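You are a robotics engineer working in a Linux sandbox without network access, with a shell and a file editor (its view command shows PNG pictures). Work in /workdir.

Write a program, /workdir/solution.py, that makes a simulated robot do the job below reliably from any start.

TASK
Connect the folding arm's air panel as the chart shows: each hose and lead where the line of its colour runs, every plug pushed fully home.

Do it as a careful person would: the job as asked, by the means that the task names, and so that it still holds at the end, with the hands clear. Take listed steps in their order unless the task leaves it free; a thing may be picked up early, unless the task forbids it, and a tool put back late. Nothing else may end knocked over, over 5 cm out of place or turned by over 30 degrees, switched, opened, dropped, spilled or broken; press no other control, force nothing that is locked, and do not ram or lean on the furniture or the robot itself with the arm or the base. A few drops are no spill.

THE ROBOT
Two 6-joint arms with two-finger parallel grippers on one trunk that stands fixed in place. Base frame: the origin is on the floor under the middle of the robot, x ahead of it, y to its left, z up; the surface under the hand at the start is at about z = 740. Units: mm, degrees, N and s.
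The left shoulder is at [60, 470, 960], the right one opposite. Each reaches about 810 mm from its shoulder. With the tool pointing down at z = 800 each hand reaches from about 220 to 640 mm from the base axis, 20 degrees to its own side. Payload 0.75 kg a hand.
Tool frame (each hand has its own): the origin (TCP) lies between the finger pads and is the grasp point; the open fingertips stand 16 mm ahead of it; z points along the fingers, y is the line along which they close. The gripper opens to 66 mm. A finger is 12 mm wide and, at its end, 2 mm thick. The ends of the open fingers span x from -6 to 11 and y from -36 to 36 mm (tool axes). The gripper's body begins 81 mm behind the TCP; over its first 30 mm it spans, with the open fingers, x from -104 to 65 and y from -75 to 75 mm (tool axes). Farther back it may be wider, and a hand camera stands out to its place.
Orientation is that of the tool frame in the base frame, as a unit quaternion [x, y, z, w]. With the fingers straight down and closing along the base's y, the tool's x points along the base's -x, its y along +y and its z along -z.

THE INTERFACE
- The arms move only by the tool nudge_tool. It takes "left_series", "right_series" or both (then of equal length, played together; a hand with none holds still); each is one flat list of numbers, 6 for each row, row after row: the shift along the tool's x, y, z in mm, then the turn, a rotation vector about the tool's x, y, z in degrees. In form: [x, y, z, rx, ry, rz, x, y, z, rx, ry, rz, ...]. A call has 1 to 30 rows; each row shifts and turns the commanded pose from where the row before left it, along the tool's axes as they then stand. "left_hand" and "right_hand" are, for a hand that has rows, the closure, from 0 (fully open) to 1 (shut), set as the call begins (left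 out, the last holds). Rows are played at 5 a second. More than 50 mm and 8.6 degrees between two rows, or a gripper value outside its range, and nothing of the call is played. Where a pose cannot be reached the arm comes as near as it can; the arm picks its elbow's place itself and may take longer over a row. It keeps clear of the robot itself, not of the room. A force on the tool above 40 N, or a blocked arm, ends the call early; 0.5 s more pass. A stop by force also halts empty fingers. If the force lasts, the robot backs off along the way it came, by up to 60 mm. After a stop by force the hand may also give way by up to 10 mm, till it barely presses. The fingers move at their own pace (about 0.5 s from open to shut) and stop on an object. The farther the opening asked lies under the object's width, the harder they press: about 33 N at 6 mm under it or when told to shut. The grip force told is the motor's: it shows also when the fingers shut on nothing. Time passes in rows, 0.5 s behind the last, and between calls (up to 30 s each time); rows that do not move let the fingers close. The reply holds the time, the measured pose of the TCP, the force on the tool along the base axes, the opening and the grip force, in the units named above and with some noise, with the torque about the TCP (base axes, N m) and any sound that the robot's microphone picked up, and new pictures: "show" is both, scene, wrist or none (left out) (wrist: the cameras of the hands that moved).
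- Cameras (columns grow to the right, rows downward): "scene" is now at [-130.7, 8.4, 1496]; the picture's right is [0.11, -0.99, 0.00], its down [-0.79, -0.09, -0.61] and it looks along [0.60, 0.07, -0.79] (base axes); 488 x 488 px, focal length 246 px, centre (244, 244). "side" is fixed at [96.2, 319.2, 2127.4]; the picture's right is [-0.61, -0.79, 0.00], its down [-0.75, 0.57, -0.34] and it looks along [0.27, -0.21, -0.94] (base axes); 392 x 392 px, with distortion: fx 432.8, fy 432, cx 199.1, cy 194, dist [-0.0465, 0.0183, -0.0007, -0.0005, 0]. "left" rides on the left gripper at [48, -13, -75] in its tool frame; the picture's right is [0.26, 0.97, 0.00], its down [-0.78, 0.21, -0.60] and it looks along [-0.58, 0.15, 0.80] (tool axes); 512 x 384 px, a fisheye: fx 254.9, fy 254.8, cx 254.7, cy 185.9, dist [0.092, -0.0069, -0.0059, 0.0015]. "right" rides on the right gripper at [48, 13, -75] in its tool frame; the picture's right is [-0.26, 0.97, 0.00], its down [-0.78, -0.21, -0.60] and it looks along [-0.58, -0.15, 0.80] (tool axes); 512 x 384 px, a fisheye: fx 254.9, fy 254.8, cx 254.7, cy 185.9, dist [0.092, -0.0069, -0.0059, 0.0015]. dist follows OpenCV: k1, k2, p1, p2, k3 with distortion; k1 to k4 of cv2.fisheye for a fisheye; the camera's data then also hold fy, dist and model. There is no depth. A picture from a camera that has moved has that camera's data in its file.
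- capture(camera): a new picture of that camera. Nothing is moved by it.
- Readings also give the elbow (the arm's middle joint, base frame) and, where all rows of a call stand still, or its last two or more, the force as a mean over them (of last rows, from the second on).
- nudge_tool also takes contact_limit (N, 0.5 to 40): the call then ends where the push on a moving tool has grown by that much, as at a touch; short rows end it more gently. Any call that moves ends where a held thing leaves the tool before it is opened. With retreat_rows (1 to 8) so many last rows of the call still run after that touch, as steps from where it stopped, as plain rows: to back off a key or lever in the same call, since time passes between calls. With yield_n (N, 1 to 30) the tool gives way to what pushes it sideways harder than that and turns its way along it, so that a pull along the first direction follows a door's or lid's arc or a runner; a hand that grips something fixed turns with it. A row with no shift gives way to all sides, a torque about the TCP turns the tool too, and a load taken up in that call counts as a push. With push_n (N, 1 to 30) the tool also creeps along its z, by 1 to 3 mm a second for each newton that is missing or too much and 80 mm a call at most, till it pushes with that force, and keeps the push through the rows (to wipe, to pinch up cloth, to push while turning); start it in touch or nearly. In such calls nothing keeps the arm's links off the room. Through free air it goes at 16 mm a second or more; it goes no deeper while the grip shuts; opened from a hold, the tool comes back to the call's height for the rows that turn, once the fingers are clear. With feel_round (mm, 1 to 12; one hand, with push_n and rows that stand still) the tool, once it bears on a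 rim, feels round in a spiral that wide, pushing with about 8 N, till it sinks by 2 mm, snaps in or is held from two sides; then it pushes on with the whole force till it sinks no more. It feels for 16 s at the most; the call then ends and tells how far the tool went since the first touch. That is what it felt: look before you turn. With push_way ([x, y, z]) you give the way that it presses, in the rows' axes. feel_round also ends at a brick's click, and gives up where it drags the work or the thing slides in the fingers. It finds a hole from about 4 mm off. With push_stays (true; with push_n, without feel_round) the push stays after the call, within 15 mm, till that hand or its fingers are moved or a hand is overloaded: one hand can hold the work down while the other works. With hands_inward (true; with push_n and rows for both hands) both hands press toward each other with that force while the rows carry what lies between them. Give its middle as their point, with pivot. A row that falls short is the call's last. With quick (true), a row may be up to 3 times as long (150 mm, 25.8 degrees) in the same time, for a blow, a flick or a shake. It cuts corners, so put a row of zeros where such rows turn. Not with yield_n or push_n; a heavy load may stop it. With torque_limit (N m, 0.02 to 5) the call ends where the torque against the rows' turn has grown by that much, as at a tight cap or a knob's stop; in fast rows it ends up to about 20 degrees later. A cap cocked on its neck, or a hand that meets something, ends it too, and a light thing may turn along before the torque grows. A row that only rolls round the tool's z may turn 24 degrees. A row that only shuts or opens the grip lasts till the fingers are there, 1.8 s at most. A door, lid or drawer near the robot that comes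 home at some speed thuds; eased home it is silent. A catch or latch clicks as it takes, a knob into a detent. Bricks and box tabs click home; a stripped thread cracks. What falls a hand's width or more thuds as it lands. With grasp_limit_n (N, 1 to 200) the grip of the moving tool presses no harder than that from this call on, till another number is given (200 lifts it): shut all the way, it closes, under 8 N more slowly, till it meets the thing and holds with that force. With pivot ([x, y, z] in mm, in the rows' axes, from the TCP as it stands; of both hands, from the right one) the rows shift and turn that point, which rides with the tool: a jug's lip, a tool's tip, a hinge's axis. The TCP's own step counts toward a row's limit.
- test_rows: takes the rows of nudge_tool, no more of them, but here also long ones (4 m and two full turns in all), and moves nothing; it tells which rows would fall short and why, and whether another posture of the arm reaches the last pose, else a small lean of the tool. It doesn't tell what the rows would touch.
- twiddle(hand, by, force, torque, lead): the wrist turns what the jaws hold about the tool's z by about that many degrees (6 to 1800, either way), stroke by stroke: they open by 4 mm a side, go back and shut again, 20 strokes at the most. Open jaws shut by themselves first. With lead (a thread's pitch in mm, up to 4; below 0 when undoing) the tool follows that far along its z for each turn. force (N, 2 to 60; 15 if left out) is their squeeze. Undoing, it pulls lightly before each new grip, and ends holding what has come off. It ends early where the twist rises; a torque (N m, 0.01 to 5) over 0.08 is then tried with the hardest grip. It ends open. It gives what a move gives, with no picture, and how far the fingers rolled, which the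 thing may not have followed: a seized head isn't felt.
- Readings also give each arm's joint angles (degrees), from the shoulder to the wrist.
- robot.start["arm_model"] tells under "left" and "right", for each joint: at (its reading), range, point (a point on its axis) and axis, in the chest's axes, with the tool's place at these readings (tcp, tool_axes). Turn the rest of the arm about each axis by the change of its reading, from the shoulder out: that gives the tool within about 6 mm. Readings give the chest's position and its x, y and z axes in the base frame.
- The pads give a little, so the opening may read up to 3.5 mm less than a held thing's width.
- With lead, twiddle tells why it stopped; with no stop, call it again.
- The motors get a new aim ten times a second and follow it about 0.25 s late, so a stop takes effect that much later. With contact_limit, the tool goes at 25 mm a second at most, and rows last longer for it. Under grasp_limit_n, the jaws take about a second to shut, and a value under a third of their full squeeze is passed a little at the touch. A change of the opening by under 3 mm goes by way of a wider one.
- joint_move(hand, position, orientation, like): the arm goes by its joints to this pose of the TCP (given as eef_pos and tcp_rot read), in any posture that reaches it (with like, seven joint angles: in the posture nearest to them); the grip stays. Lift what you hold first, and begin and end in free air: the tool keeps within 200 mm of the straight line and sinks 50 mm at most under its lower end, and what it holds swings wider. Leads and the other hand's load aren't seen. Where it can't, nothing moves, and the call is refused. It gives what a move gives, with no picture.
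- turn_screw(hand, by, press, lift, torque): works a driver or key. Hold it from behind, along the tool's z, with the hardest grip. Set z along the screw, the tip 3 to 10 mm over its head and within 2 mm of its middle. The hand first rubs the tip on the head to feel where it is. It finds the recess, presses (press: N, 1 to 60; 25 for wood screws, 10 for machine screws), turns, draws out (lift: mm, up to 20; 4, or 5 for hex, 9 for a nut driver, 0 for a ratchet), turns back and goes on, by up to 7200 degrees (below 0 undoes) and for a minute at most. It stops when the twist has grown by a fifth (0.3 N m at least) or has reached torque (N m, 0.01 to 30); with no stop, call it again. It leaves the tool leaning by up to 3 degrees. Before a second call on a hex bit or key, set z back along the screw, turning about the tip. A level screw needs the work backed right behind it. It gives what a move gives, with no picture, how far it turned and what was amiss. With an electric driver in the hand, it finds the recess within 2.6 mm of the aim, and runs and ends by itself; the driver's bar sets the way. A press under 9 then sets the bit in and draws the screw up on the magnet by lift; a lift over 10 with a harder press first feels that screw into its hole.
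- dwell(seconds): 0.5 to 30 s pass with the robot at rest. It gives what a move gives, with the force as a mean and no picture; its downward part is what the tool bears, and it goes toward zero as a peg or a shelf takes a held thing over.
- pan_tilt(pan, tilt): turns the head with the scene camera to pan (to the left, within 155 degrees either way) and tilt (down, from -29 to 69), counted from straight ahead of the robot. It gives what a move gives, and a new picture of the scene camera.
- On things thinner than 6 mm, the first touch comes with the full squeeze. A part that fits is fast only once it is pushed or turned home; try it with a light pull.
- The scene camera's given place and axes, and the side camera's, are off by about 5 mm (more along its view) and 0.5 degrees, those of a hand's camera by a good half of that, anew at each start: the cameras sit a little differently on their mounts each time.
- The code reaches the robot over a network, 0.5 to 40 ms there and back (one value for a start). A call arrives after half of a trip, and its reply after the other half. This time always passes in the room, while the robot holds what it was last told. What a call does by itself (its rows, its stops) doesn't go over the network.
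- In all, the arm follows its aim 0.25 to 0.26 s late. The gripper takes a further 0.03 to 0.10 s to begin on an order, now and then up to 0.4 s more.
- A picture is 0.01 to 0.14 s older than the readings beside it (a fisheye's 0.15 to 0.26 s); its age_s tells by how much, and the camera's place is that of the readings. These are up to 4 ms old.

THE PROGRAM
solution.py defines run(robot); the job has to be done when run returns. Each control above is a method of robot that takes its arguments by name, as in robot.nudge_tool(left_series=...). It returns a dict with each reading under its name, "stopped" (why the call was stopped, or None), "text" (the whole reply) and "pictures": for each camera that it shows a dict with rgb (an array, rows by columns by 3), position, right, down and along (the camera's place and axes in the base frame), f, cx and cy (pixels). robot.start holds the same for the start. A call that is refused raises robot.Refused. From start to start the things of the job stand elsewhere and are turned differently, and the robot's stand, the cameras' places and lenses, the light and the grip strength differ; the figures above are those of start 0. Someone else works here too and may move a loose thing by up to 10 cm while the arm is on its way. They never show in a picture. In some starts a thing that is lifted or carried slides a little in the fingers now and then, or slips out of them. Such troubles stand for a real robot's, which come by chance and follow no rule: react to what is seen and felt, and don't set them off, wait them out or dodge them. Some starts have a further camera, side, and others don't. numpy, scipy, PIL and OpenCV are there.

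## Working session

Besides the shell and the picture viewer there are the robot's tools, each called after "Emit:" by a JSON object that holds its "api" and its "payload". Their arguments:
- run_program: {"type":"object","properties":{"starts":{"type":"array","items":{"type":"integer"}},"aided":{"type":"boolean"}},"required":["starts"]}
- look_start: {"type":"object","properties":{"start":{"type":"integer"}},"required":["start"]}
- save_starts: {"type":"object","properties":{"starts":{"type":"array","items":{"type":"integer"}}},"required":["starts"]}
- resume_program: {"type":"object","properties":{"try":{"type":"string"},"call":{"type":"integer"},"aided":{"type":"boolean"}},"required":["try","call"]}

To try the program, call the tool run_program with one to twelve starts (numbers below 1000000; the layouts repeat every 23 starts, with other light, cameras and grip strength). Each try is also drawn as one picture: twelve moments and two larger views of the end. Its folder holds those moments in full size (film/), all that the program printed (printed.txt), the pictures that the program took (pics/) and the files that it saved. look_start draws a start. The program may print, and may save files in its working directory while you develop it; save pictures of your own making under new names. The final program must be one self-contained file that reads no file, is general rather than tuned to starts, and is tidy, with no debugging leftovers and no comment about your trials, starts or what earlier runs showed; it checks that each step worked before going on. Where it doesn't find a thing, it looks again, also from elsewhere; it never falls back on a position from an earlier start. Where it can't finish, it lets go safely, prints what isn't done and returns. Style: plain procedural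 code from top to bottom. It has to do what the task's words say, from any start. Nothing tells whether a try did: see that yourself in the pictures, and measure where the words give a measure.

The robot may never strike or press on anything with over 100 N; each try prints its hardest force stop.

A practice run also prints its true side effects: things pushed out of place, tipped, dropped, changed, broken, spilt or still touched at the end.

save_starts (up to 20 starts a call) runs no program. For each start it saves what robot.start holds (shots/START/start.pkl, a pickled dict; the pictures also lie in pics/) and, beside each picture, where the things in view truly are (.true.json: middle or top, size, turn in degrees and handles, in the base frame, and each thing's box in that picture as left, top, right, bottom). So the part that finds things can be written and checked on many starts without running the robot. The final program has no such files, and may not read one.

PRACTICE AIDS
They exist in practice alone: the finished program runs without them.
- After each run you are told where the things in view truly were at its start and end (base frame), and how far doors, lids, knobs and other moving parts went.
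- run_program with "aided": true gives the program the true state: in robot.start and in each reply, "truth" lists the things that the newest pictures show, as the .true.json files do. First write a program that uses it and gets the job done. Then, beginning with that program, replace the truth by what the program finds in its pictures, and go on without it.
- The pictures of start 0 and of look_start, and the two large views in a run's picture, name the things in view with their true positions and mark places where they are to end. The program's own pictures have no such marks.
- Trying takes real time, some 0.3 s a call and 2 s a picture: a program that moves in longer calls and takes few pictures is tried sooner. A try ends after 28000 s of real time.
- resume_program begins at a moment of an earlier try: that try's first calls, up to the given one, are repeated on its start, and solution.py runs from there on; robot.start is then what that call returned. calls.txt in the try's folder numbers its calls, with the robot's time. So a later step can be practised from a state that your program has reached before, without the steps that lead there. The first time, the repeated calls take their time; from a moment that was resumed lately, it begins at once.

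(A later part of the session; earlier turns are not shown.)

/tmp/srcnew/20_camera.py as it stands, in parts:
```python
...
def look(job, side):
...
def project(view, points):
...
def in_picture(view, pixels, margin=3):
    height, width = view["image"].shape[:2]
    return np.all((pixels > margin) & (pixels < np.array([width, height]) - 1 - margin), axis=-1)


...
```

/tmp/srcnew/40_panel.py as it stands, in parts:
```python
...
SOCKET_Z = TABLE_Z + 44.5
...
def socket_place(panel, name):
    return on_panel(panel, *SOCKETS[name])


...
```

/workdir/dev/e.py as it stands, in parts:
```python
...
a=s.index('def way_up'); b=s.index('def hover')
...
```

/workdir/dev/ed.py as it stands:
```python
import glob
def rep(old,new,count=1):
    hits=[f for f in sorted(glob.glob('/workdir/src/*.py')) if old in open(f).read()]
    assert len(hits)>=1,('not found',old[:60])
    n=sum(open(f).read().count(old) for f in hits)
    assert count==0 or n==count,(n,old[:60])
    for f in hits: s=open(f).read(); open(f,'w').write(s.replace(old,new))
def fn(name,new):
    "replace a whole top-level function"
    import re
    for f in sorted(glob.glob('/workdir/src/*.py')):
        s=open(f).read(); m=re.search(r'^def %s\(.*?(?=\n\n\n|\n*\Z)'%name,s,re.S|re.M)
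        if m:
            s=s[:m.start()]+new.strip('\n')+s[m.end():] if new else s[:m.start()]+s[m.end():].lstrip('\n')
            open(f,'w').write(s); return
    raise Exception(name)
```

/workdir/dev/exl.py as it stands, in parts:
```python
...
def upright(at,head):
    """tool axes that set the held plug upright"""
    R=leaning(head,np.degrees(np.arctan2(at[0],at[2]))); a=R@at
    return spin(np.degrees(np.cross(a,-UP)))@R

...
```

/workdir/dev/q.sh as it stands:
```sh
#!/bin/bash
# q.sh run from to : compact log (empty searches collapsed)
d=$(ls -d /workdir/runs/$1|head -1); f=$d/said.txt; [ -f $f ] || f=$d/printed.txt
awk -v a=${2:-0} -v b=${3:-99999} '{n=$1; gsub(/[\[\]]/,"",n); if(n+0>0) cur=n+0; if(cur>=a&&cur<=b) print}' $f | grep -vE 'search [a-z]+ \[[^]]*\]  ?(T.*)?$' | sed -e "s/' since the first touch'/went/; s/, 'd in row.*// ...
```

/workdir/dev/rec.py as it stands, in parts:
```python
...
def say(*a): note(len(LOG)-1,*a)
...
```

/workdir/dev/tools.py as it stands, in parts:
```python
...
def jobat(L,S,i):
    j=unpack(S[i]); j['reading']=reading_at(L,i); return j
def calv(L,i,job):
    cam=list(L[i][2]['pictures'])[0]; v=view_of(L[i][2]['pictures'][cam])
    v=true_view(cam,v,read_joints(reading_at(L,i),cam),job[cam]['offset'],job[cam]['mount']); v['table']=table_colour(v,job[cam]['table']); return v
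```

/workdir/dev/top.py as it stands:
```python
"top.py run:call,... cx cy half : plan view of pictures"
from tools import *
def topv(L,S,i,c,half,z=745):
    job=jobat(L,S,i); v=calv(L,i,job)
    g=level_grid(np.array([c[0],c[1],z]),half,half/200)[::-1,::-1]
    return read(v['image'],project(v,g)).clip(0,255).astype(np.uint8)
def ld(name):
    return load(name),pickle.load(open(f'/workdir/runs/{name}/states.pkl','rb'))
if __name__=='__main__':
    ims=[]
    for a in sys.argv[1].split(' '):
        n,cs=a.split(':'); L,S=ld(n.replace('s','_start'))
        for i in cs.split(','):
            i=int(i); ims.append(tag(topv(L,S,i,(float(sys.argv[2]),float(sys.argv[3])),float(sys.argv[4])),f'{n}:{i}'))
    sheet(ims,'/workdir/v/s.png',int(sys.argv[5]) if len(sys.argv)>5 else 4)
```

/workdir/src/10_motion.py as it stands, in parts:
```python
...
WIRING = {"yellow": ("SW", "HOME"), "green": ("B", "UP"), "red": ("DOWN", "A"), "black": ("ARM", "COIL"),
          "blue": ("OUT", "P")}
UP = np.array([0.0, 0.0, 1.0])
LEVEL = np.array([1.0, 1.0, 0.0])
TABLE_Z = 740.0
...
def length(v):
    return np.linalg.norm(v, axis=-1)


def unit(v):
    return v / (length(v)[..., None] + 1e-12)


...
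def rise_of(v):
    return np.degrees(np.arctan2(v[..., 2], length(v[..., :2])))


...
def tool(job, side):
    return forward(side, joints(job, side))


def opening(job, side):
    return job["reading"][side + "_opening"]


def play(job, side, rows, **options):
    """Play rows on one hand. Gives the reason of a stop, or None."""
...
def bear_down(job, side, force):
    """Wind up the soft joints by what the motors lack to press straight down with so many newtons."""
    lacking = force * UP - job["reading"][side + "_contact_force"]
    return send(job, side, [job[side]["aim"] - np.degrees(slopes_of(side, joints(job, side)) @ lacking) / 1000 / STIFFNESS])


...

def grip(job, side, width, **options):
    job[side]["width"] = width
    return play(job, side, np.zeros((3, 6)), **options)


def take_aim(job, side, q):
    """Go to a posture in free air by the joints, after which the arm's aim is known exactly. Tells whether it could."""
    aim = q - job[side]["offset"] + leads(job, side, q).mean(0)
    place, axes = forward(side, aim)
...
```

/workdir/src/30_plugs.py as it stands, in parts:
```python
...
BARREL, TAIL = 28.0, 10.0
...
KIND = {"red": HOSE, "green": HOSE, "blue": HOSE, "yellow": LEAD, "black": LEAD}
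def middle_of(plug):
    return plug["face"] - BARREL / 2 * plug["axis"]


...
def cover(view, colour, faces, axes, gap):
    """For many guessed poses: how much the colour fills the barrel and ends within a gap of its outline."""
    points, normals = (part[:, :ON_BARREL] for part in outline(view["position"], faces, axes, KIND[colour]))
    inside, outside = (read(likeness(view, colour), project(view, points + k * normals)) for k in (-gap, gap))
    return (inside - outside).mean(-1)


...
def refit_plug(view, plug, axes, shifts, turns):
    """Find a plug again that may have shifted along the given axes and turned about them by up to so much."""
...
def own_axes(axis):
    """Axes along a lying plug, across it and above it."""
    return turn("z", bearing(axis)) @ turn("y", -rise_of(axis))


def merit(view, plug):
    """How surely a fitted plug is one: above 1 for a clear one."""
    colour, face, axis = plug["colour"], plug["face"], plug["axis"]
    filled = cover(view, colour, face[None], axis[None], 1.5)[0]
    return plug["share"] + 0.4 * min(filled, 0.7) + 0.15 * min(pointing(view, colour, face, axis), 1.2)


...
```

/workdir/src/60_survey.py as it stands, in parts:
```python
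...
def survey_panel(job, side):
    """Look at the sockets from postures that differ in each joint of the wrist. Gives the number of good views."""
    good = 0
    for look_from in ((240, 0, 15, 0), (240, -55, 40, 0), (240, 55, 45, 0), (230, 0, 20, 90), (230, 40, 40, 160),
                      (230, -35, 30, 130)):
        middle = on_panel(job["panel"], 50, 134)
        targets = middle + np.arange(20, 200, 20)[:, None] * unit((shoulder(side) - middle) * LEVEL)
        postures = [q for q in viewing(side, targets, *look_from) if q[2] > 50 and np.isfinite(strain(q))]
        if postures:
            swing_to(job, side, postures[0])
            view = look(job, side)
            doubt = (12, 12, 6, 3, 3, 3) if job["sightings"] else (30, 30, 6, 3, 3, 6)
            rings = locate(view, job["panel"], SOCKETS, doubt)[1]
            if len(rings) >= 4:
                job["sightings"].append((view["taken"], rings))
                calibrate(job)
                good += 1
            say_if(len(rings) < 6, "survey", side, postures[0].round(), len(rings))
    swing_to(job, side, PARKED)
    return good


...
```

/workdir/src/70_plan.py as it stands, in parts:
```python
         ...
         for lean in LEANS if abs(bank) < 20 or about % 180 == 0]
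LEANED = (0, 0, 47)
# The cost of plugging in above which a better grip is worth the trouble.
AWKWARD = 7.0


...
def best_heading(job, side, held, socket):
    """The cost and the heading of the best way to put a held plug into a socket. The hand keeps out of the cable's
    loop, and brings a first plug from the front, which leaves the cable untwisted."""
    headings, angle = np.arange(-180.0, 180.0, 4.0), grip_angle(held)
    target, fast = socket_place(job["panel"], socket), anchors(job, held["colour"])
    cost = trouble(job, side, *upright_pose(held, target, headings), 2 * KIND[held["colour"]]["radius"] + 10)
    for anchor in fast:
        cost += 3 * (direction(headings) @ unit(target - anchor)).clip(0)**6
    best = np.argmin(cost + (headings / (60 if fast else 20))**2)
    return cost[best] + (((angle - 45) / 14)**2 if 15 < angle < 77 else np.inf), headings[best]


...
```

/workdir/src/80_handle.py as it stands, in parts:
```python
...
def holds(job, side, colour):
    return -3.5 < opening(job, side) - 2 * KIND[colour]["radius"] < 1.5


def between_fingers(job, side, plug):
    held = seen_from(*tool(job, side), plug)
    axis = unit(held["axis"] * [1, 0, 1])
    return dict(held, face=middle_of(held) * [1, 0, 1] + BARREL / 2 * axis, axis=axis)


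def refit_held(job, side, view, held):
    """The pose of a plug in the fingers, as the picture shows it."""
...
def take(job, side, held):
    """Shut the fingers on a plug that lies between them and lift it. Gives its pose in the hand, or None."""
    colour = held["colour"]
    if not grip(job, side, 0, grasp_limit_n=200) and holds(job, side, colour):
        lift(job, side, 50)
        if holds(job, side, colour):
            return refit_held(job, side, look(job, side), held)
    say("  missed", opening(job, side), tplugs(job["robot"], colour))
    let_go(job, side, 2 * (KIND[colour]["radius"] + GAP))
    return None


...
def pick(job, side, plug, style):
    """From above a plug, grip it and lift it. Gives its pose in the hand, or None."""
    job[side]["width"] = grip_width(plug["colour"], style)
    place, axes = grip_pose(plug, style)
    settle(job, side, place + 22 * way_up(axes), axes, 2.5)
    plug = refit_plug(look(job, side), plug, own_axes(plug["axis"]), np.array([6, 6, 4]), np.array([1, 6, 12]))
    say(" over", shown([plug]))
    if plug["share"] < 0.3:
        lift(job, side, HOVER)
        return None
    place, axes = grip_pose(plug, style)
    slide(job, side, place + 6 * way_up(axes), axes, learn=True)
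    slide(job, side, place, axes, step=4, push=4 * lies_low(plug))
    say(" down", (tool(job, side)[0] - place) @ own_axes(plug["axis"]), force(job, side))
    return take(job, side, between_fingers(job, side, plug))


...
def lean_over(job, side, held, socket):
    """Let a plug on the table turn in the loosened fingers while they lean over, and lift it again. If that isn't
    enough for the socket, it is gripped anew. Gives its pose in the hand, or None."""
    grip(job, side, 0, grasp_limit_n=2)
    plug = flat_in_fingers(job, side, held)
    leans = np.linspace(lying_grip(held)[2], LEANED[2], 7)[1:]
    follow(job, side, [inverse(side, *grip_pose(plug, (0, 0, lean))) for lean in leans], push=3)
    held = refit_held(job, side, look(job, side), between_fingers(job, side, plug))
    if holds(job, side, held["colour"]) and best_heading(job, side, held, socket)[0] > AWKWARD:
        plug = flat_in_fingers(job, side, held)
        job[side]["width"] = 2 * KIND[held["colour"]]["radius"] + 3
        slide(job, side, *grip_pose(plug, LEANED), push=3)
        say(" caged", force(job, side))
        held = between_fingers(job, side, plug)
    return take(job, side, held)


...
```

```bash
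cd /workdir; cat dev/tools.py dev/view.py | head -70; dev/q.sh 018_start1 45 130 170
```

```text
import sys,pickle,glob,os
sys.path.insert(0,'/workdir/dev')
from view import load,pics,sheet,tag
for _f in sorted(glob.glob('/workdir/src/*.py')): exec(compile(open(_f).read(),_f,'exec'))
exec(open('/workdir/dev/rec.py').read())
np.set_printoptions(precision=2,suppress=True,linewidth=170)
def loadn(n,k=0): return load(sorted(os.path.basename(d) for d in glob.glob(f'/workdir/runs/{int(n):03d}*'))[k])
def getv(L,i,cam=None,table=None):
    P=L[i][2]['pictures']; v=view_of(P[cam] if cam else list(P.values())[0])
    v['table']=table_colour(v,np.array([190.,175,150])) if table is None else table
    return v
def reading_at(L,i):
    while 'left_eef_pos' not in L[i][2]: i-=1
    return L[i][2]
def toolat(L,i,side): return tool({'reading':reading_at(L,i)},side)
def draw_plug(v,col,face,axis,half=50,z=4):
    pts,_=outline(v['position'],face,axis,KIND[col]); uv=project(v,pts); c=project(v,face-8*axis).astype(int)
    o=c-half; M=np.array([[z,0,-o[0]*z],[0,z,-o[1]*z]],float)
    im=cv2.warpAffine(v['rgb'],M,(2*half*z,2*half*z),flags=cv2.INTER_CUBIC)
    sp,_,f=find_edges(v,col,face,axis,2)
    for u,s,k in zip(uv,sp,f):
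        cv2.circle(im,tuple(((u-o)*z).round().astype(int).tolist()),1,(255,255,255) if k and np.linalg.norm(u-s)<0.9 else (255,0,255),-1)
    cv2.circle(im,tuple(((project(v,face+KIND[col]['pin']*axis)-o)*z).round().astype(int).tolist()),2,(0,255,255),-1)
    return im
def states(n,k=0): return pickle.load(open(sorted(glob.glob(f'/workdir/runs/{int(n):03d}*'))[k]+'/states.pkl','rb'))
def jobat(L,S,i):
    j=unpack(S[i]); j['reading']=reading_at(L,i); return j
def calv(L,i,job):
    cam=list(L[i][2]['pictures'])[0]; v=view_of(L[i][2]['pictures'][cam])
    v=true_view(cam,v,read_joints(reading_at(L,i),cam),job[cam]['offset'],job[cam]['mount']); v['table']=table_colour(v,job[cam]['table']); return v
import sys,pickle,cv2,numpy as np
def load(run):
    import glob
    L=pickle.load(open(sorted(glob.glob(f'/workdir/runs/{run}*/log.pkl'))[0],'rb'))
    for n,kw,o in L:
        for p in (o.get('pictures') or {}).values():
            if p['rgb'] is None: p['rgb']=cv2.imdecode(p['png'],1)
    return L
def pics(L):
    return [(i,c,p) for i,(n,kw,o) in enumerate(L) for c,p in o.get('pictures',{}).items()]
def sheet(ims,out,cols=3):
    h=max(i.shape[0] for i in ims); w=max(i.shape[1] for i in ims)
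    rows=(len(ims)+cols-1)//cols; S=np.zeros((rows*h,cols*w,3),np.uint8)
    for k,im in enumerate(ims): S[k//cols*h:k//cols*h+im.shape[0],k%cols*w:k%cols*w+im.shape[1]]=im
    cv2.imwrite(out,S[:,:,::-1])
def tag(im,t):
    im=np.ascontiguousarray(im).copy(); cv2.putText(im,str(t),(4,16),0,0.55,(255,0,255),2); return im
if __name__=='__main__':
    L=load(sys.argv[1]); P=pics(L)
    sel=[int(a) for a in sys.argv[2].split(',')] if ',' in sys.argv[2] else range(*[int(a) for a in sys.argv[2].split(':')])
    sc=float(sys.argv[4]) if len(sys.argv)>4 else 1
    sheet([tag(cv2.resize(p['rgb'],None,fx=sc,fy=sc,interpolation=cv2.INTER_CUBIC if sc>1 else cv2.INTER_AREA),f'{i}{c[0]}') for i,c,p in P if i in sel],'/workdir/v/s.png',int(sys.argv[3]) if len(sys.argv)>3 else 3)
45 cal [455. -98.8 -1.4] [ 1.5 0.4 -0.7 -0.5 -1.2 -0.1] [ 2.7 -0.5 2.8 -0.6 0.1 0. ] [-1.1 0.1 0.2 -0.7 3.1 -0.5] [-0.1 0.8 2.2 -0.1 -0.1 -0. ]
45 chart [(np.float64(272.0), 500, np.float64(-145.0), np.float64(75.0), 1010, 0.45), (np.float64(250.0), 500, np.float64(75.0), np.float64(295.0), 1010, 0.45)] 32
45 table yel665.2,269.8,746.6 h-61 r2 s0.60 yel707.1,292.8,746.5 h-60 r-0 s0.59 yel707.9,290.3,745.6 h-64 r-1 s0.54 yel665.6,266.8,745.8 h-65 r0 s0.51
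45 table gre321.8,-144.0,747.4 h113 r-1 s0.73 gre368.4,-116.2,747.5 h114 r1 s0.74
45 table red498.6,323.5,747.4 h-76 r-2 s0.54 red537.2,330.1,748.0 h-78 r1 s0.77 red490.3,319.9,747.8 h-79 r1 s0.75 red491.5,317.8,747.3 h-77 r0 s0.84 red538.2,327.8,747.3
45 table bla446.0,-196.7,746.5 h100 r-1 s0.87 bla398.6,-204.9,746.1 h100 r-2 s0.74
45 table blu346.7,184.3,747.3 h-89 r-2 s0.70 blu296.5,186.5,746.8 h-89 r-1 s0.73 blu344.0,186.9,747.3 h-90 r-0 s0.73
47 search yellow [685. 282. 740.] yel664.2,269.0,746.5 h-61 r0 s0.58 yel705.6,292.3,746.8 h-61 r0 s0.57 T661,281,746/90 T702,305,746/90
47 PLAN yel705.6,292.3,746.8 h-61 r0 s0.57 SW 5.4 left (20, 0, 37) straight None t 82.3
50 near yel708.7,286.8,746.9 h-61 r1 s0.82 T661,281,746/90 T702,305,746/90
53 settle [-1.9 1.4 -6.6]
54 over yel708.2,287.5,746.8 h-61 r1 s0.83
56 down [ 0.2 -0.3 -0. ] F[-16. 2. 11.]
59 held along 26.9 perp -7.7 y -0.7 a 52.4 s0.80 o11.5 T707,308,796/90 Ta52
59 plug in SW left cost 1.4 4.0
59 trail [615.2 357. 0. ] 24.0 0.13740158849624495 0.335329832913507
64 held along 26.0 perp -8.9 y -1.5 a 52.4 s0.79 o11.5 T582,141,849/1
64 socket [-1.4 -0.7 1.1] 2 True
66 held along 25.6 perp -9.1 y -1.6 a 54.0 s0.74 o11.5 T579,145,822/1
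66 socket [-1.4 -0.4 0.5] 3 True
69 dab [0.4 0.8 3.1]
71 push 9 [-0.6 -0.2 -2.8] F[ 2. -0. 8.] 
72 push 13 [-0.6 0.1 -3.8] F[ 4. -4. 10.] 
 [73] None {'heard': 'snap'}
73 push 16 [-0.7 -0.1 -8.6] F[ 5. -5. 13.] snap
79 search yellow [607. 298. 740.] yel598.9,315.4,746.2 h108 r-2 s0.52 T597,325,747/90 T580,143,798/1
79 PLAN yel598.9,315.4,746.2 h108 r-2 s0.52 HOME 43.9 left (180, 0, 5) leave yel348.3,-1.0,746.4 h-150 r0 s0.00 t 133.6
81 near yel601.2,314.4,745.6 h110 r2 s0.82 T597,325,747/90 T580,143,798/1
83 over yel603.0,313.5,748.6 h110 r0 s0.76
85 down [ 0.7 1.1 -1.5] F[-3. 1. 7.]
88 held along 14.3 perp 9.6 y -0.7 a -95.2 s0.73 o11.3 T599,326,798/90 Ta86
93 set down [1.3 1.1 0.6] F[-9. 12. 6.] T353,7,747/90 T580,143,798/1
98 search yellow [350. 0. 740.] yel378.8,29.6,746.2 h-90 r-0 s0.68 T378,35,747/90 T580,143,798/1
98 PLAN yel378.8,29.6,746.2 h-90 r-0 s0.68 HOME 34.7 right (38, 12, 5) lean yel370.0,42.0,746.4 h90 r0 s0.00 t 173.1
102 near yel379.7,24.8,745.0 h-92 r-0 s0.65 T378,35,747/90 T580,143,798/1
105 settle [-0.7 -3.2 -3.2]
106 over yel379.4,24.1,747.1 h-92 r-2 s0.72
108 down [ 2.4 -1.9 -1.3] F[-3. -2. 13.]
111 held along 19.5 perp -9.1 y 0.9 a 77.6 s0.62 o11.5 T379,34,799/89 Ta78
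115 set down [ 0.4 -0.3 -0.5] F[-1. -2. 6.] T367,50,747/92 T580,143,798/1
118 held along 27.4 perp -20.0 y -3.5 a 40.0 s0.39 o12.4 T373,53,764/118 Ta70
121 held along 40.4 perp -27.1 y -4.5 a 37.3 s0.39 o11.5 T372,49,812/117 Ta70
121 plug in HOME right cost 1.2 8.0
123 held along 33.9 perp -33.7 y -2.0 a 50.3 s0.48 o11.5 T553,-53,866/32 Ta70
123 socket [-0.8 -0.7 0. ] 4 True
125 held along 28.5 perp -34.0 y -1.9 a 59.3 s0.42 o11.5 T548,-59,829/20
125 socket [-1.7 0.1 -0.9] 4 True
128 dab [0.4 1.1 2.7]
130 push 9 [ -3.5 -3.4 -14.2] F[ 1. -0. 7.] 
```

```bash
cd /workdir/dev; cat > t36.py <<'E'
from top import *
for n,c,side in (('018_start4',297,'left'),('018_start5',83,'left'),('018_start5',298,'left'),('018_start15',255,'right'),('018_start20',238,'left'),('018_start20',692,'left')):
    L,S=ld(n); a,b=(tool(jobat(L,S,i),side) for i in (c-1,c))
    print(n,c,'moved',(b[0]-a[0])@a[1],'z',b[0][2]-a[0][2],'yaxis z %.2f'%a[1][2,1],'o',L[c-1][2][side+'_opening'],L[c][2][side+'_opening'],L[c][2][side+'_contact_force'], L[c][2]['stopped'][-150:])
E
python3 t36.py; grep -h PLAN ../runs/018_start*/said.txt | awk '{print $(NF-2)}' | head -0; cat ../v/fit3.txt
```

```text
018_start4 297 moved [0.4  8.03 0.18] z 0.017925227392538545 yaxis z -0.01 o 37.2 19.0 [-0.6, 1.3, 2.1] n row 1 (left hand): the force on the tool passed its limit at 46 N (the readings are from after the stop); the commanded pose is now the measured one
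018_start5 83 moved [ 0.66 -1.96  0.49] z -0.14532128068890415 yaxis z 0.01 o 43.7 14.2 [0.1, -0.5, 1.6] n row 1 (left hand): the force on the tool passed its limit at 40 N (the readings are from after the stop); the commanded pose is now the measured one
018_start5 298 moved [0.45 3.21 1.12] z -0.7861134226732247 yaxis z -0.04 o 45.7 28.6 [0.6, 0.2, 0.7] n row 1 (left hand): the force on the tool passed its limit at 40 N (the readings are from after the stop); the commanded pose is now the measured one
018_start15 255 moved [ 0.37 -1.75  0.04] z 0.13233413590251075 yaxis z 0.00 o 31.4 13.4 [-0.3, -0.2, -0.4]  row 1 (right hand): the force on the tool passed its limit at 40 N (the readings are from after the stop); the commanded pose is now the measured one
018_start20 238 moved [-0.57 -1.28 -0.65] z 0.5604963898414326 yaxis z -0.01 o 13.7 31.6 [-1.3, 1.0, -0.2] n row 1 (left hand): the force on the tool passed its limit at 40 N (the readings are from after the stop); the commanded pose is now the measured one
018_start20 692 moved [ 0.21 -0.18 -0.1 ] z 0.20111686096402082 yaxis z 0.01 o 36.5 24.7 [1.0, -0.3, 0.9] n row 1 (left hand): the force on the tool passed its limit at 40 N (the readings are from after the stop); the commanded pose is now the measured one
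```

```bash
cd /workdir; dev/q.sh 018_start20 196 262 160; tail -22 runs/018_start20/printed.txt | cut -c1-200
```

```text
 [196] the held thing left the tool; the commanded pose is now the measured {'d in row 1 (left hand)': 'the held thing left the tool; the commanded pose is now 
200 search red [539. 401. 740.] red514.2,448.3,747.7 h138 r1 s0.79 T521,438,748/90 T581,250,800/2
202 search red [550. 420. 740.] red515.4,449.0,747.2 h137 r-0 s0.82 T521,438,748/90 T581,250,800/2
204 search red [420. 420. 740.] red514.2,450.1,747.5 h138 r0 s0.76 T521,438,748/90 T581,250,800/2
204 PLAN red514.2,448.3,747.7 h138 r1 s0.79 DOWN 4.9 left (0, 0, 29) straight None t 308.7
206 near red516.6,448.9,747.7 h138 r1 s0.75 T521,438,748/90 T581,250,800/2
210 over red516.6,447.8,747.8 h138 r1 s0.80
212 down [ 0.7 -1.5 -0. ] F[-7. 2. 8.]
215 held along 22.1 perp -7.1 y 0.5 a 60.9 s0.81 o13.8 T522,438,798/91 Ta60
215 plug in DOWN left cost 3.5 -40.0
215 trail [518.7 482. 0. ] -30.0 0.21355883996833946 0.398899501884875
220 held along 21.3 perp -7.7 y 0.4 a 65.9 s0.72 o13.7 T581,250,855/3
220 socket [1.1 0.2 0.5] 1 False
222 held along 20.8 perp -8.3 y 0.6 a 67.3 s0.70 o13.7 T588,249,851/1
222 socket [ 3.3 3.4 -1.2] 1 False
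 [224] None {'heard': 'snap'}
225 dab [ 7.6 5.5 20.6]
227 push 9 [ 7.7 6.4 20.7] F[ 0. -1. 10.] 
228 push 13 [ 7.6 6.5 20.6] F[ 2. -1. 11.] 
229 push 16 [ 7.7 6.7 20.4] F[ 2. 0. 15.] 
233 held along 11.0 perp -9.2 y 0.7 a 81.2 s0.44 o13.8 T583,252,839/21
233 socket [-0. 0. 0.] 0 False
237 set down [-2.8 1.4 -0.6] F[-12. 2. 14.] T551,455,747/90 T579,250,797/2
 [238] the force on the tool passed its limit at 40 N (the readings are from {'d in row 1 (left hand)': 'the force on the tool passed its limit at 40 N (the rea
243 search red [550. 460. 740.] red538.9,467.3,747.5 h96 r1 s0.83 red579.3,260.2,793.2 h120 r3 s0.59 T547,457,748/90 T579,250,797/2
243 PLAN red579.3,260.2,793.2 h120 r3 s0.59 DOWN 17.6 left (-38, -12, 22) straight None t 363.4
245 near T547,457,748/90 T579,250,797/2
247 search red [580. 259. 740.] red538.6,468.7,747.6 h96 r0 s0.82 T547,457,748/90 T579,250,797/2
249 search red [550. 210. 740.] red538.6,469.7,747.6 h96 r1 s0.84 T547,457,748/90 T579,250,797/2
251 PLAN red538.6,468.7,747.6 h96 r0 s0.82 DOWN 4.0 left (-20, 0, 45) straight None t 378.3
253 near red543.2,466.4,748.6 h95 r0 s0.69 T547,457,748/90 T579,250,797/2
257 over red542.9,466.0,749.1 h95 r-0 s0.72
259 down [ 0.4 1. -1.7] F[-6. 2. 7.]
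262 held along 25.0 perp -5.2 y 0.4 a 43.7 s0.81 o13.7 T548,456,794/88 Ta43
262 plug in DOWN left cost 1.5 8.0
262 trail [518.7 482. 0. ] -30.0 0.13478095650539765 0.5344702716226601
home: ['SW', 'HOME', 'B', 'UP', 'ARM', 'OUT', 'P']
real 1009 sim 1092.7 2, the hardest at 40 N
```

```bash
cd /workdir; grep -h -o "'heard': '[^']*'" runs/*/printed.txt runs/*/said.txt 2>/dev/null | sort | uniq -c; grep -l "pop" runs/*/printed.txt runs/*/said.txt; grep -h -B4 -A2 "pop" runs/*/printed.txt runs/*/said.txt | cut -c1-170 | head -40; cat v/fit3.txt
```

```text
      1 'heard': 'pop'
    145 'heard': 'snap'
      2 'heard': 'thud'
runs/017_start21/printed.txt
   [172]  the force on the tool passed its limit at 40 N (the readings are from {' in row 4 (right hand)': 'the force on the tool passed its limit at 40 N (the readings a
   [173]  the force on the tool passed its limit at 40 N (the readings are from {' in row 4 (right hand)': 'the force on the tool passed its limit at 40 N (the readings a
   [175]  the force on the tool passed its limit at 43 N (the readings are from {' in row 3 (right hand)': 'the force on the tool passed its limit at 43 N (the readings a
   [177]  the arm was blocked; the commanded pose is now the measured one {' in row 4 (right hand)': 'the arm was blocked; the commanded pose is now the measured one'}
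   [179] None {'heard': 'pop'}
182 search red [533. 245. 740.] red484.8,238.3,746.8 h-85 r1 s0.77 red532.0,243.0,747.4 h-84 r0 s0.77 T482,227,747/90 T529,231,747/90
182 PLAN red484.8,238.3,746.8 h-85 r1 s0.77 DOWN 1.9 left (0, 0, 37) straight None t 274.7
```

```bash
cd /workdir; for n in 1 4 5 8 12 15 17 20; do awk -v n=$n '/plug in/{ if(s) printf "%s:%d%s ",s,d,(ok?"":"X"); s=$4; d=0; ok=0} / dab /{d++} /push.*snap/{ok=1} END{printf "%s:%d%s  [%s]\n",s,d,(ok?"":"X"),n}' runs/018_start$n/said.txt; done; for n in 1 4 5 8 12 15 17 20; do grep PLAN runs/018_start$n/said.txt | sed -E 's/.* ([A-Z]+) ([0-9.]+) (left|right) \(.*\) (straight|lean|leave).*/\1:\2\4/; s/straight//' | tr '\n' ' '; echo; done
```

```text
SW:1 HOME:7X HOME:1 B:1 UP:1 DOWN:1 A:1 ARM:1 COIL:1 OUT:1 P:1  [1]
SW:1 HOME:1 B:1 UP:1 DOWN:1 A:1 ARM:1 COIL:1 OUT:1 P:1  [4]
SW:1 HOME:1 B:7X B:1 UP:1 DOWN:1 A:1 ARM:1 COIL:7X OUT:1 P:1  [5]
SW:1 HOME:1 B:1 UP:1 DOWN:1 A:1 ARM:1 OUT:1 P:1  [8]
SW:1 HOME:1 B:1 UP:1 DOWN:1 A:1 ARM:1 COIL:1 OUT:1 P:1  [12]
SW:1 HOME:1 B:7X B:0X B:1 UP:1 DOWN:1 ARM:1 OUT:1 P:1  [15]
SW:1 B:1 UP:1 DOWN:1 A:1 ARM:1 COIL:1 OUT:1 P:3  [17]
SW:1 HOME:1 B:1 UP:1 DOWN:1X DOWN:1X DOWN:5X DOWN:1X DOWN:7X ARM:1 OUT:1 P:1  [20]
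SW:5.4 HOME:43.9leave HOME:34.7lean HOME:10.4 HOME:3.8 B:1.6 UP:4.2 DOWN:3.2 A:4.8 ARM:2.1 COIL:3.8 OUT:1.6 P:2.5 
SW:5.1 HOME:17.0 B:1.5 UP:6.3 UP:6.7 DOWN:2.9 A:2.6 ARM:2.4 COIL:3.2 OUT:3.1 OUT:2.4 P:2.6 
SW:13.0 HOME:18.7 HOME:18.1 HOME:24.1 HOME:22.1 B:1.9 B:2.6 UP:6.4 UP:6.4 DOWN:3.2 A:5.9 ARM:3.9 COIL:5.5 COIL:6.0 COIL:5.4 COIL:6.1 COIL:7.5 OUT:1.5 P:3.7 
SW:3.4 HOME:13.8 HOME:17.6 B:1.4 UP:5.5 DOWN:3.0 A:5.1 ARM:4.9 OUT:2.4 P:3.1 
SW:7.7 HOME:14.7 B:1.4 UP:5.8 DOWN:2.9 A:7.5 ARM:2.7 COIL:11.8lean OUT:1.4 P:3.8 
SW:4.4 HOME:40.1leave HOME:10.8 HOME:3.2 HOME:22.8lean B:1.2 B:1.3 B:1.1 B:12.7lean UP:8.7 DOWN:6.5 A:9.5 ARM:3.6 OUT:1.6 P:3.7 
SW:5.4 B:1.9 UP:15.8lean DOWN:2.8 A:6.9 ARM:3.1 COIL:2.7 COIL:12.8lean COIL:3.4 OUT:2.7 P:2.8 
SW:3.9 HOME:10.5 B:3.4 UP:4.8 DOWN:3.0 DOWN:4.9 DOWN:17.6 DOWN:4.0 DOWN:7.5 DOWN:4.1 ARM:7.6 COIL:23.1lean COIL:5.9 COIL:4.0 COIL:7.0 COIL:23.4lean COIL:6.4 OUT:1.5 OUT:1.6 P:2.1 P:1.4 
```

```bash
cd /workdir; a=$(grep -n "PLAN.*COIL" runs/018_start20/said.txt | head -1 | cut -d: -f2 | cut -d' ' -f1); dev/q.sh 018_start20 $a $((a+190)) 150 | grep -v "search" | head -50; a=$(grep -n "PLAN.*COIL" runs/018_start5/said.txt | head -1 | cut -d: -f2 | cut -d' ' -f1); echo; dev/q.sh 018_start5 $a $((a+250)) 150 | grep -vE "search|push|socket|dab" | head -50
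```

```text
510 PLAN bla442.3,-105.9,758.6 h-175 r32 s0.70 COIL 23.1 right (0, -12, -10) lean bla511.7,-161.0,746.4 h-30 r0 s0.00 t 725.4
512 near T440,-98,747/90 T580,-46,798/2
514 PLAN bla443.1,-96.1,746.3 h168 r-0 s0.74 COIL 5.9 right (-38, 0, 37) straight None t 732.2
516 near T440,-98,747/90 T580,-46,798/2
578 PLAN bla633.4,-598.7,760.8 h86 r-11 s0.54 COIL 4.0 right (-20, 0, 37) straight None t 853.7
580 near T440,-98,747/90 T580,-46,798/2
608 PLAN bla444.1,-86.7,746.2 h168 r-1 s0.74 COIL 7.0 right (-38, 0, 45) straight None t 905.2
612 near T440,-98,747/90 T580,-46,798/2
630 PLAN bla442.6,-105.1,757.8 h-176 r32 s0.73 COIL 23.4 right (20, -12, -10) lean bla511.7,-161.0,746.4 h-30 r0 s0.00 t 953.0
632 near bla440.1,-94.4,745.1 h167 r-3 s0.86 T440,-98,747/90 T580,-46,798/2
632 PLAN bla440.1,-94.4,745.1 h167 r-3 s0.86 COIL 6.4 right (-20, 0, 29) straight None t 956.0
634 near T440,-98,747/90 T580,-46,798/2
638 PLAN blu350.6,256.2,747.9 h-104 r1 s0.82 OUT 1.5 left (0, 0, 37) straight None t 967.3
640 near blu349.5,254.2,747.9 h-103 r1 s0.82 T305,261,747/90 T352,249,747/90
643 settle [ 2.3 4.3 -1.7]
644 over blu350.1,254.3,748.5 h-103 r1 s0.87
646 down [ 1.1 1.1 -0.7] F[-4. 4. 7.]
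648 missed 0.0 T305,261,748/90 T345,251,748/90
653 PLAN blu344.4,259.1,747.2 h-106 r-0 s0.78 OUT 1.6 left (0, 0, 45) straight None t 990.5
655 near blu342.4,255.5,747.8 h-106 r2 s0.81 T305,261,748/90 T345,251,748/90
658 settle [-0.7 2. -1.4]
659 over blu343.2,255.7,748.2 h-106 r1 s0.88
661 down [-2.1 0.1 -0.5] F[-6. 0. 5.]
664 held along 26.1 perp -5.3 y 1.4 a 45.1 s0.78 o13.4 T341,251,794/90 Ta44
664 plug in OUT left cost 0.6 4.0
664 trail [325.1 395. 0. ] 24.0 0.1950237351974663 0.8736635050598667
669 held along 25.7 perp -5.2 y 0.7 a 46.1 s0.77 o13.3 T455,199,853/1
669 socket [0.9 0.4 0.5] 2 True
671 held along 25.9 perp -5.7 y 0.9 a 46.5 s0.74 o13.3 T455,202,824/0
671 socket [ 1.4 1.4 -0.5] 4 True
674 dab [-0.7 -0.1 2.2]
676 push 9 [ 0.2 0.1 -4.5] F[ 2. -1. 4.] 
677 push 13 [-0.5 0.5 -8.1] F[ 3. -2. 9.] 
678 push 16 [-1. 0.3 -9.7] F[ 4. -3. 12.] 
 [679] None {'heard': 'snap'}
679 push 19 [ -1.6 0.4 -13.1] F[ 4. -4. 13.] snap
685 PLAN blu311.0,270.8,746.7 h-171 r-1 s0.81 P 2.1 left (20, 0, 37) straight None t 1035.9
687 near blu309.9,269.3,747.5 h-171 r2 s0.86 T312,263,748/90 T457,200,797/2
689 over blu310.2,269.0,747.7 h-171 r1 s0.85
691 down [-0.5 -0.7 0.1] F[ 4. 1. 11.]
 [692] the force on the tool passed its limit at 40 N (the readings are from {'d in row 1 (left hand)': 'the force on the tool passed its limit at 40 
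692 missed 24.7 T312,262,747/90 T457,200,797/2
698 PLAN blu310.6,268.5,746.6 h-159 r-0 s0.55 P 1.4 left (0, 0, 37) straight None t 1053.4
700 near blu309.5,267.4,747.1 h-159 r2 s0.81 T312,261,747/90 T457,200,797/2

430 PLAN bla386.0,-128.8,746.6 h158 r1 s0.76 COIL 5.5 right (-38, 0, 45) straight None t 616.3
432 near bla386.9,-123.9,745.2 h158 r-0 s0.73 T385,-125,746/90 T580,-96,798/1
434 over bla386.9,-123.7,744.4 h158 r-6 s0.66
436 down [-1.5 -0.6 4.3] F[-2. -6. 16.]
439 held along 16.8 perp -8.1 y 1.1 a 45.9 s0.70 o11.5 T390,-129,798/87 Ta46
439 plug in COIL right cost 1.3 -4.0
441 held along 16.0 perp -8.5 y 1.7 a 45.2 s0.66 o11.3 T457,-88,850/0
443 held along 16.2 perp -8.9 y 1.7 a 46.0 s0.56 o11.3 T457,-90,822/1
460 held along 16.1 perp -8.5 y 1.8 a 45.5 s0.60 o11.3 T457,-89,824/1
471 held along 14.7 perp -5.0 y 2.1 a 43.3 s0.50 o11.3 T458,-91,820/1
488 held along 16.6 perp -8.5 y 1.5 a 42.9 s0.66 o11.5 T463,-89,822/1
505 held along 14.8 perp -4.3 y 2.0 a 40.8 s0.52 o11.5 T459,-88,824/1
516 held along 12.6 perp 0.1 y 2.8 a 43.8 s0.41 o11.5 T462,-89,819/2
527 held along 13.2 perp -0.3 y 2.6 a 39.7 s0.42 o11.5 T465,-90,818/1
541 set down [3.9 1.9 8.2] F[-3. -2. 12.] T554,-233,746/90 T580,-96,798/1
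546 PLAN bla557.1,-243.7,746.4 h-79 r1 s0.84 COIL 6.0 right (20, 0, 22) straight None t 740.8
548 near bla559.3,-243.3,745.6 h-78 r-0 s0.73 T554,-236,747/90 T580,-96,798/1
550 over bla558.3,-242.6,743.2 h-79 r-5 s0.71
552 down [ 0.4 -0. 5.2] F[-10. -5. 16.]
 [553] the force on the tool passed its limit at 41 N (the readings are from {' in row 1 (right hand)': 'the force on the tool passed its limit at 41 
553 missed 28.6 T551,-242,746/90 T580,-96,798/1
559 PLAN bla553.3,-249.7,746.6 h-79 r-0 s0.80 COIL 5.4 right (20, 0, 29) straight None t 759.0
561 near bla554.9,-249.4,746.2 h-80 r-0 s0.76 T551,-242,746/90 T580,-96,798/1
564 over bla554.5,-248.6,744.9 h-80 r-5 s0.72
566 down [0.1 0.5 3.6] F[ 1. 2. 12.]
 [567] the force on the tool passed its limit at 40 N (the readings are from {' in row 1 (right hand)': 'the force on the tool passed its limit at 40 
567 missed 11.5 T550,-245,748/92 T580,-96,798/1
573 PLAN bla551.0,-253.4,747.0 h-82 r1 s0.84 COIL 6.1 right (38, 0, 29) straight None t 781.3
575 near bla553.0,-252.9,746.4 h-81 r1 s0.80 T549,-246,747/90 T580,-96,798/1
577 over bla552.4,-252.8,744.1 h-81 r-4 s0.70
579 down [0.1 1.8 4.9] F[-2. 0. 12.]
 [580] the force on the tool passed its limit at 41 N (the readings are from {' in row 1 (right hand)': 'the force on the tool passed its limit at 41 
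580 missed 31.1 T553,-254,746/90 T580,-96,798/1
586 PLAN bla554.9,-261.4,746.8 h-87 r1 s0.78 COIL 7.5 right (38, 0, 22) straight None t 804.3
588 near bla556.8,-261.0,745.9 h-86 r-1 s0.79 T553,-254,746/90 T580,-96,798/1
590 over bla556.2,-260.1,743.2 h-87 r-4 s0.69
592 down [-0.3 -0.5 5.6] F[-14. -7. 19.]
 [593] the force on the tool passed its limit at 41 N (the readings are from {' in row 1 (right hand)': 'the force on the tool passed its limit at 41 
593 missed 38.0 T555,-260,747/90 T580,-96,798/1
601 PLAN blu456.5,357.1,747.2 h-72 r2 s0.74 OUT 1.5 left (0, 0, 37) straight None t 829.5
603 near blu457.4,353.8,746.3 h-71 r1 s0.81 T408,338,747/90 T453,354,747/90
605 over blu458.0,353.8,746.9 h-71 r0 s0.75
607 down [0.3 1.9 1. ] F[1. 0. 8.]
610 held along 22.6 perp -7.6 y 0.8 a 53.9 s0.78 o13.7 T454,354,795/91 Ta54
610 plug in OUT left cost 1.1 4.0
610 trail [333.6 337.6 0. ] 18.0 0.19141964523817168 0.7023641082878395
615 held along 22.6 perp -7.0 y -0.4 a 54.1 s0.74 o13.7 T459,151,852/1
617 held along 22.5 perp -7.4 y -0.1 a 54.5 s0.72 o13.7 T459,151,827/1
 [625] None {'heard': 'snap'}
631 PLAN blu414.3,325.5,746.8 h135 r0 s0.60 P 3.7 left (20, 0, 29) straight None t 873.7
```

```bash
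cd /workdir; mkdir -p old/v7 && cp src/*.py old/v7/; cd dev; cat > e.py <<'E'
from ed import *
fn('grip','''
def grip(job, side, width, **options):
    """Set the fingers' opening. A finger that sticks on the table stops the call, and is free after that."""
    job[side]["width"] = width
    for _ in range(4):
        if not play(job, side, np.zeros((3, 6)), **options):
            return
''')
rep('''    if not grip(job, side, 0, grasp_limit_n=200) and holds(job, side, colour):
''','''    grip(job, side, 0, grasp_limit_n=200)
    if holds(job, side, colour):
''')
rep('''    return cost[best] + (((angle - 45) / 14)**2 if 15 < angle < 77 else np.inf), headings[best]''',
'''    fit = 15 < angle < 77 and (held["face"] - FINGERTIP) @ held["axis"] > 0
    return cost[best] + (((angle - 45) / 14)**2 if fit else np.inf), headings[best]''')
rep('''LEANED = (0, 0, 47)
''','''LEANED = (0, 0, 47)
# The corner of the fingers that is lowest when they hold a plug upright.
FINGERTIP = np.array([11.0, 0, 16])
''')
rep('''    plug = refit_plug(look(job, side), plug, own_axes(plug["axis"]), np.array([6, 6, 4]), np.array([1, 6, 12]))
''','''    view = look(job, side)
    plug = grounded(refit_plug(view, plug, own_axes(plug["axis"]), np.array([6, 6, 4]), np.array([1, 6, 12])), view["position"])
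''')
rep('''    say(" down", (tool''','''    bear_down(job, side, min(job["reading"][side + "_contact_force"][2], 3))
    say(" down", (tool''')
rep('''def merit(view, plug):''','''def grounded(plug, eye):
    """A plug that seems sunk into the table, brought nearer to the eye till it lies on it."""
    middle, axis, level = middle_of(plug), unit(plug["axis"] * LEVEL), TABLE_Z + KIND[plug["colour"]]["radius"]
    if middle[2] > level:
        return plug
    return dict(plug, axis=axis, face=middle + (eye - middle) * (level - middle[2]) / (eye - middle)[2] + BARREL / 2 * axis)


def merit(view, plug):''')
rep('''    held = refit_held(job, side, look(job, side), between_fingers(job, side, plug))
''','''    view = look(job, side)
    held = max((refit_held(job, side, view, guess) for guess in (between_fingers(job, side, plug), held)),
               key=lambda fit: fit["share"])
''')
E
python3 e.py; cat ../v/fit3.txt; grep -h " held " ../runs/018*/said.txt | awk '{a=$10*3.14159/180; m=$4-(16*cos(a)+11*sin(a)); print int(m+100.5)-100}' | sort -n | uniq -c | tr '\n' ';'
```

```text
      3 -16;      2 -7;      2 -6;      2 -4;      4 -3;      2 -2;      1 -1;      5 0;      4 1;      2 2;      9 3;     69 4;     61 5;     40 6;     35 7;     27 8;     11 9;     11 10;      1 11;      1 15;      3 16;      1 21;      1 27;
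```

```bash
cd /workdir/dev; cat > t37.py <<'E'
from top import *
def standing_plug(job, view, colour, socket):
    guess = {"colour": colour, "face": socket_place(job["panel"], socket) + 2 * UP, "axis": -UP}
    return refit_plug(view, guess, np.eye(3), np.array([2, 2, 6]), np.array([4, 4, 1]))
res={}
for n in (1,4,5,8,12,17):
    L,S=ld(f'018_start{n}')
    calls=[int(l.split()[0]) for l in open(f'/workdir/runs/018_start{n}/said.txt') if ' search ' in l]
    for i in calls[::1 if len(calls)<25 else 3]:
        if i not in S or not L[i][2].get('pictures'): continue
        job=jobat(L,S,i); v=calv(L,i,job)
        for col in WIRING:
            for s in WIRING[col]:
                p=socket_place(job['panel'],s); d=v['position']-p
                if not in_picture(v,project(v,p+14*UP),30) or length(d)>340 or not 25<rise_of(d)<62: continue
                pl=standing_plug(job,v,col,s); fill=cover(v,col,pl['face'][None],pl['axis'][None],1.5)[0]
                res.setdefault((col,s in job['home']),[]).append((pl['face'][2]-SOCKET_Z,pl['share'],fill))
for k,r in sorted(res.items()):
    r=np.array(r); print(k,len(r),'h',np.percentile(r[:,0],[5,25,50,75,95]).round(1),'share',np.percentile(r[:,1],[5,25,50,75,95]),'fill',np.percentile(r[:,2],[5,25,50,75,95]))
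E
time python3 t37.py
```

```text
('black', False) 29 h [-7.  -5.3 -1.9  2.6  8.3] share [0.11 0.18 0.31 0.38 0.4 ] fill [0.   0.09 0.13 0.18 0.26]
('black', True) 11 h [-3.8  0.1  1.6  2.3  3.4] share [0.03 0.07 0.09 0.18 0.39] fill [0.   0.   0.   0.   0.13]
('blue', False) 30 h [-1.5  1.5  2.8  4.9  5.5] share [0.05 0.15 0.24 0.29 0.35] fill [0. 0. 0. 0. 0.]
('blue', True) 2 h [-10.   -8.8  -7.3  -5.8  -4.6] share [0.66 0.67 0.68 0.7  0.71] fill [0.49 0.49 0.5  0.5  0.51]
('green', False) 7 h [0.5 0.8 1.7 3.2 5.4] share [0.14 0.19 0.25 0.3  0.34] fill [0. 0. 0. 0. 0.]
('green', True) 8 h [-11.3  -7.6  -3.5  -0.8   0.3] share [0.14 0.36 0.47 0.52 0.58] fill [-0.    0.3   0.55  0.62  0.79]
('red', False) 27 h [-1.4  0.5  2.4  4.5  6.1] share [0.05 0.21 0.27 0.32 0.39] fill [0. 0. 0. 0. 0.]
('red', True) 8 h [-6.  -1.6  1.4  3.   4. ] share [0.04 0.06 0.12 0.54 0.59] fill [0.   0.   0.   0.64 0.79]
('yellow', False) 6 h [0.2 0.7 1.1 4.5 5.7] share [0.08 0.18 0.22 0.34 0.41] fill [-0.01 -0.    0.    0.    0.01]
('yellow', True) 16 h [-9.4 -6.3 -0.7  2.   2. ] share [0.   0.03 0.46 0.61 0.65] fill [0.   0.   0.45 0.8  0.84]
real	0m8.176s
user	0m5.089s
sys	0m0.229s
```

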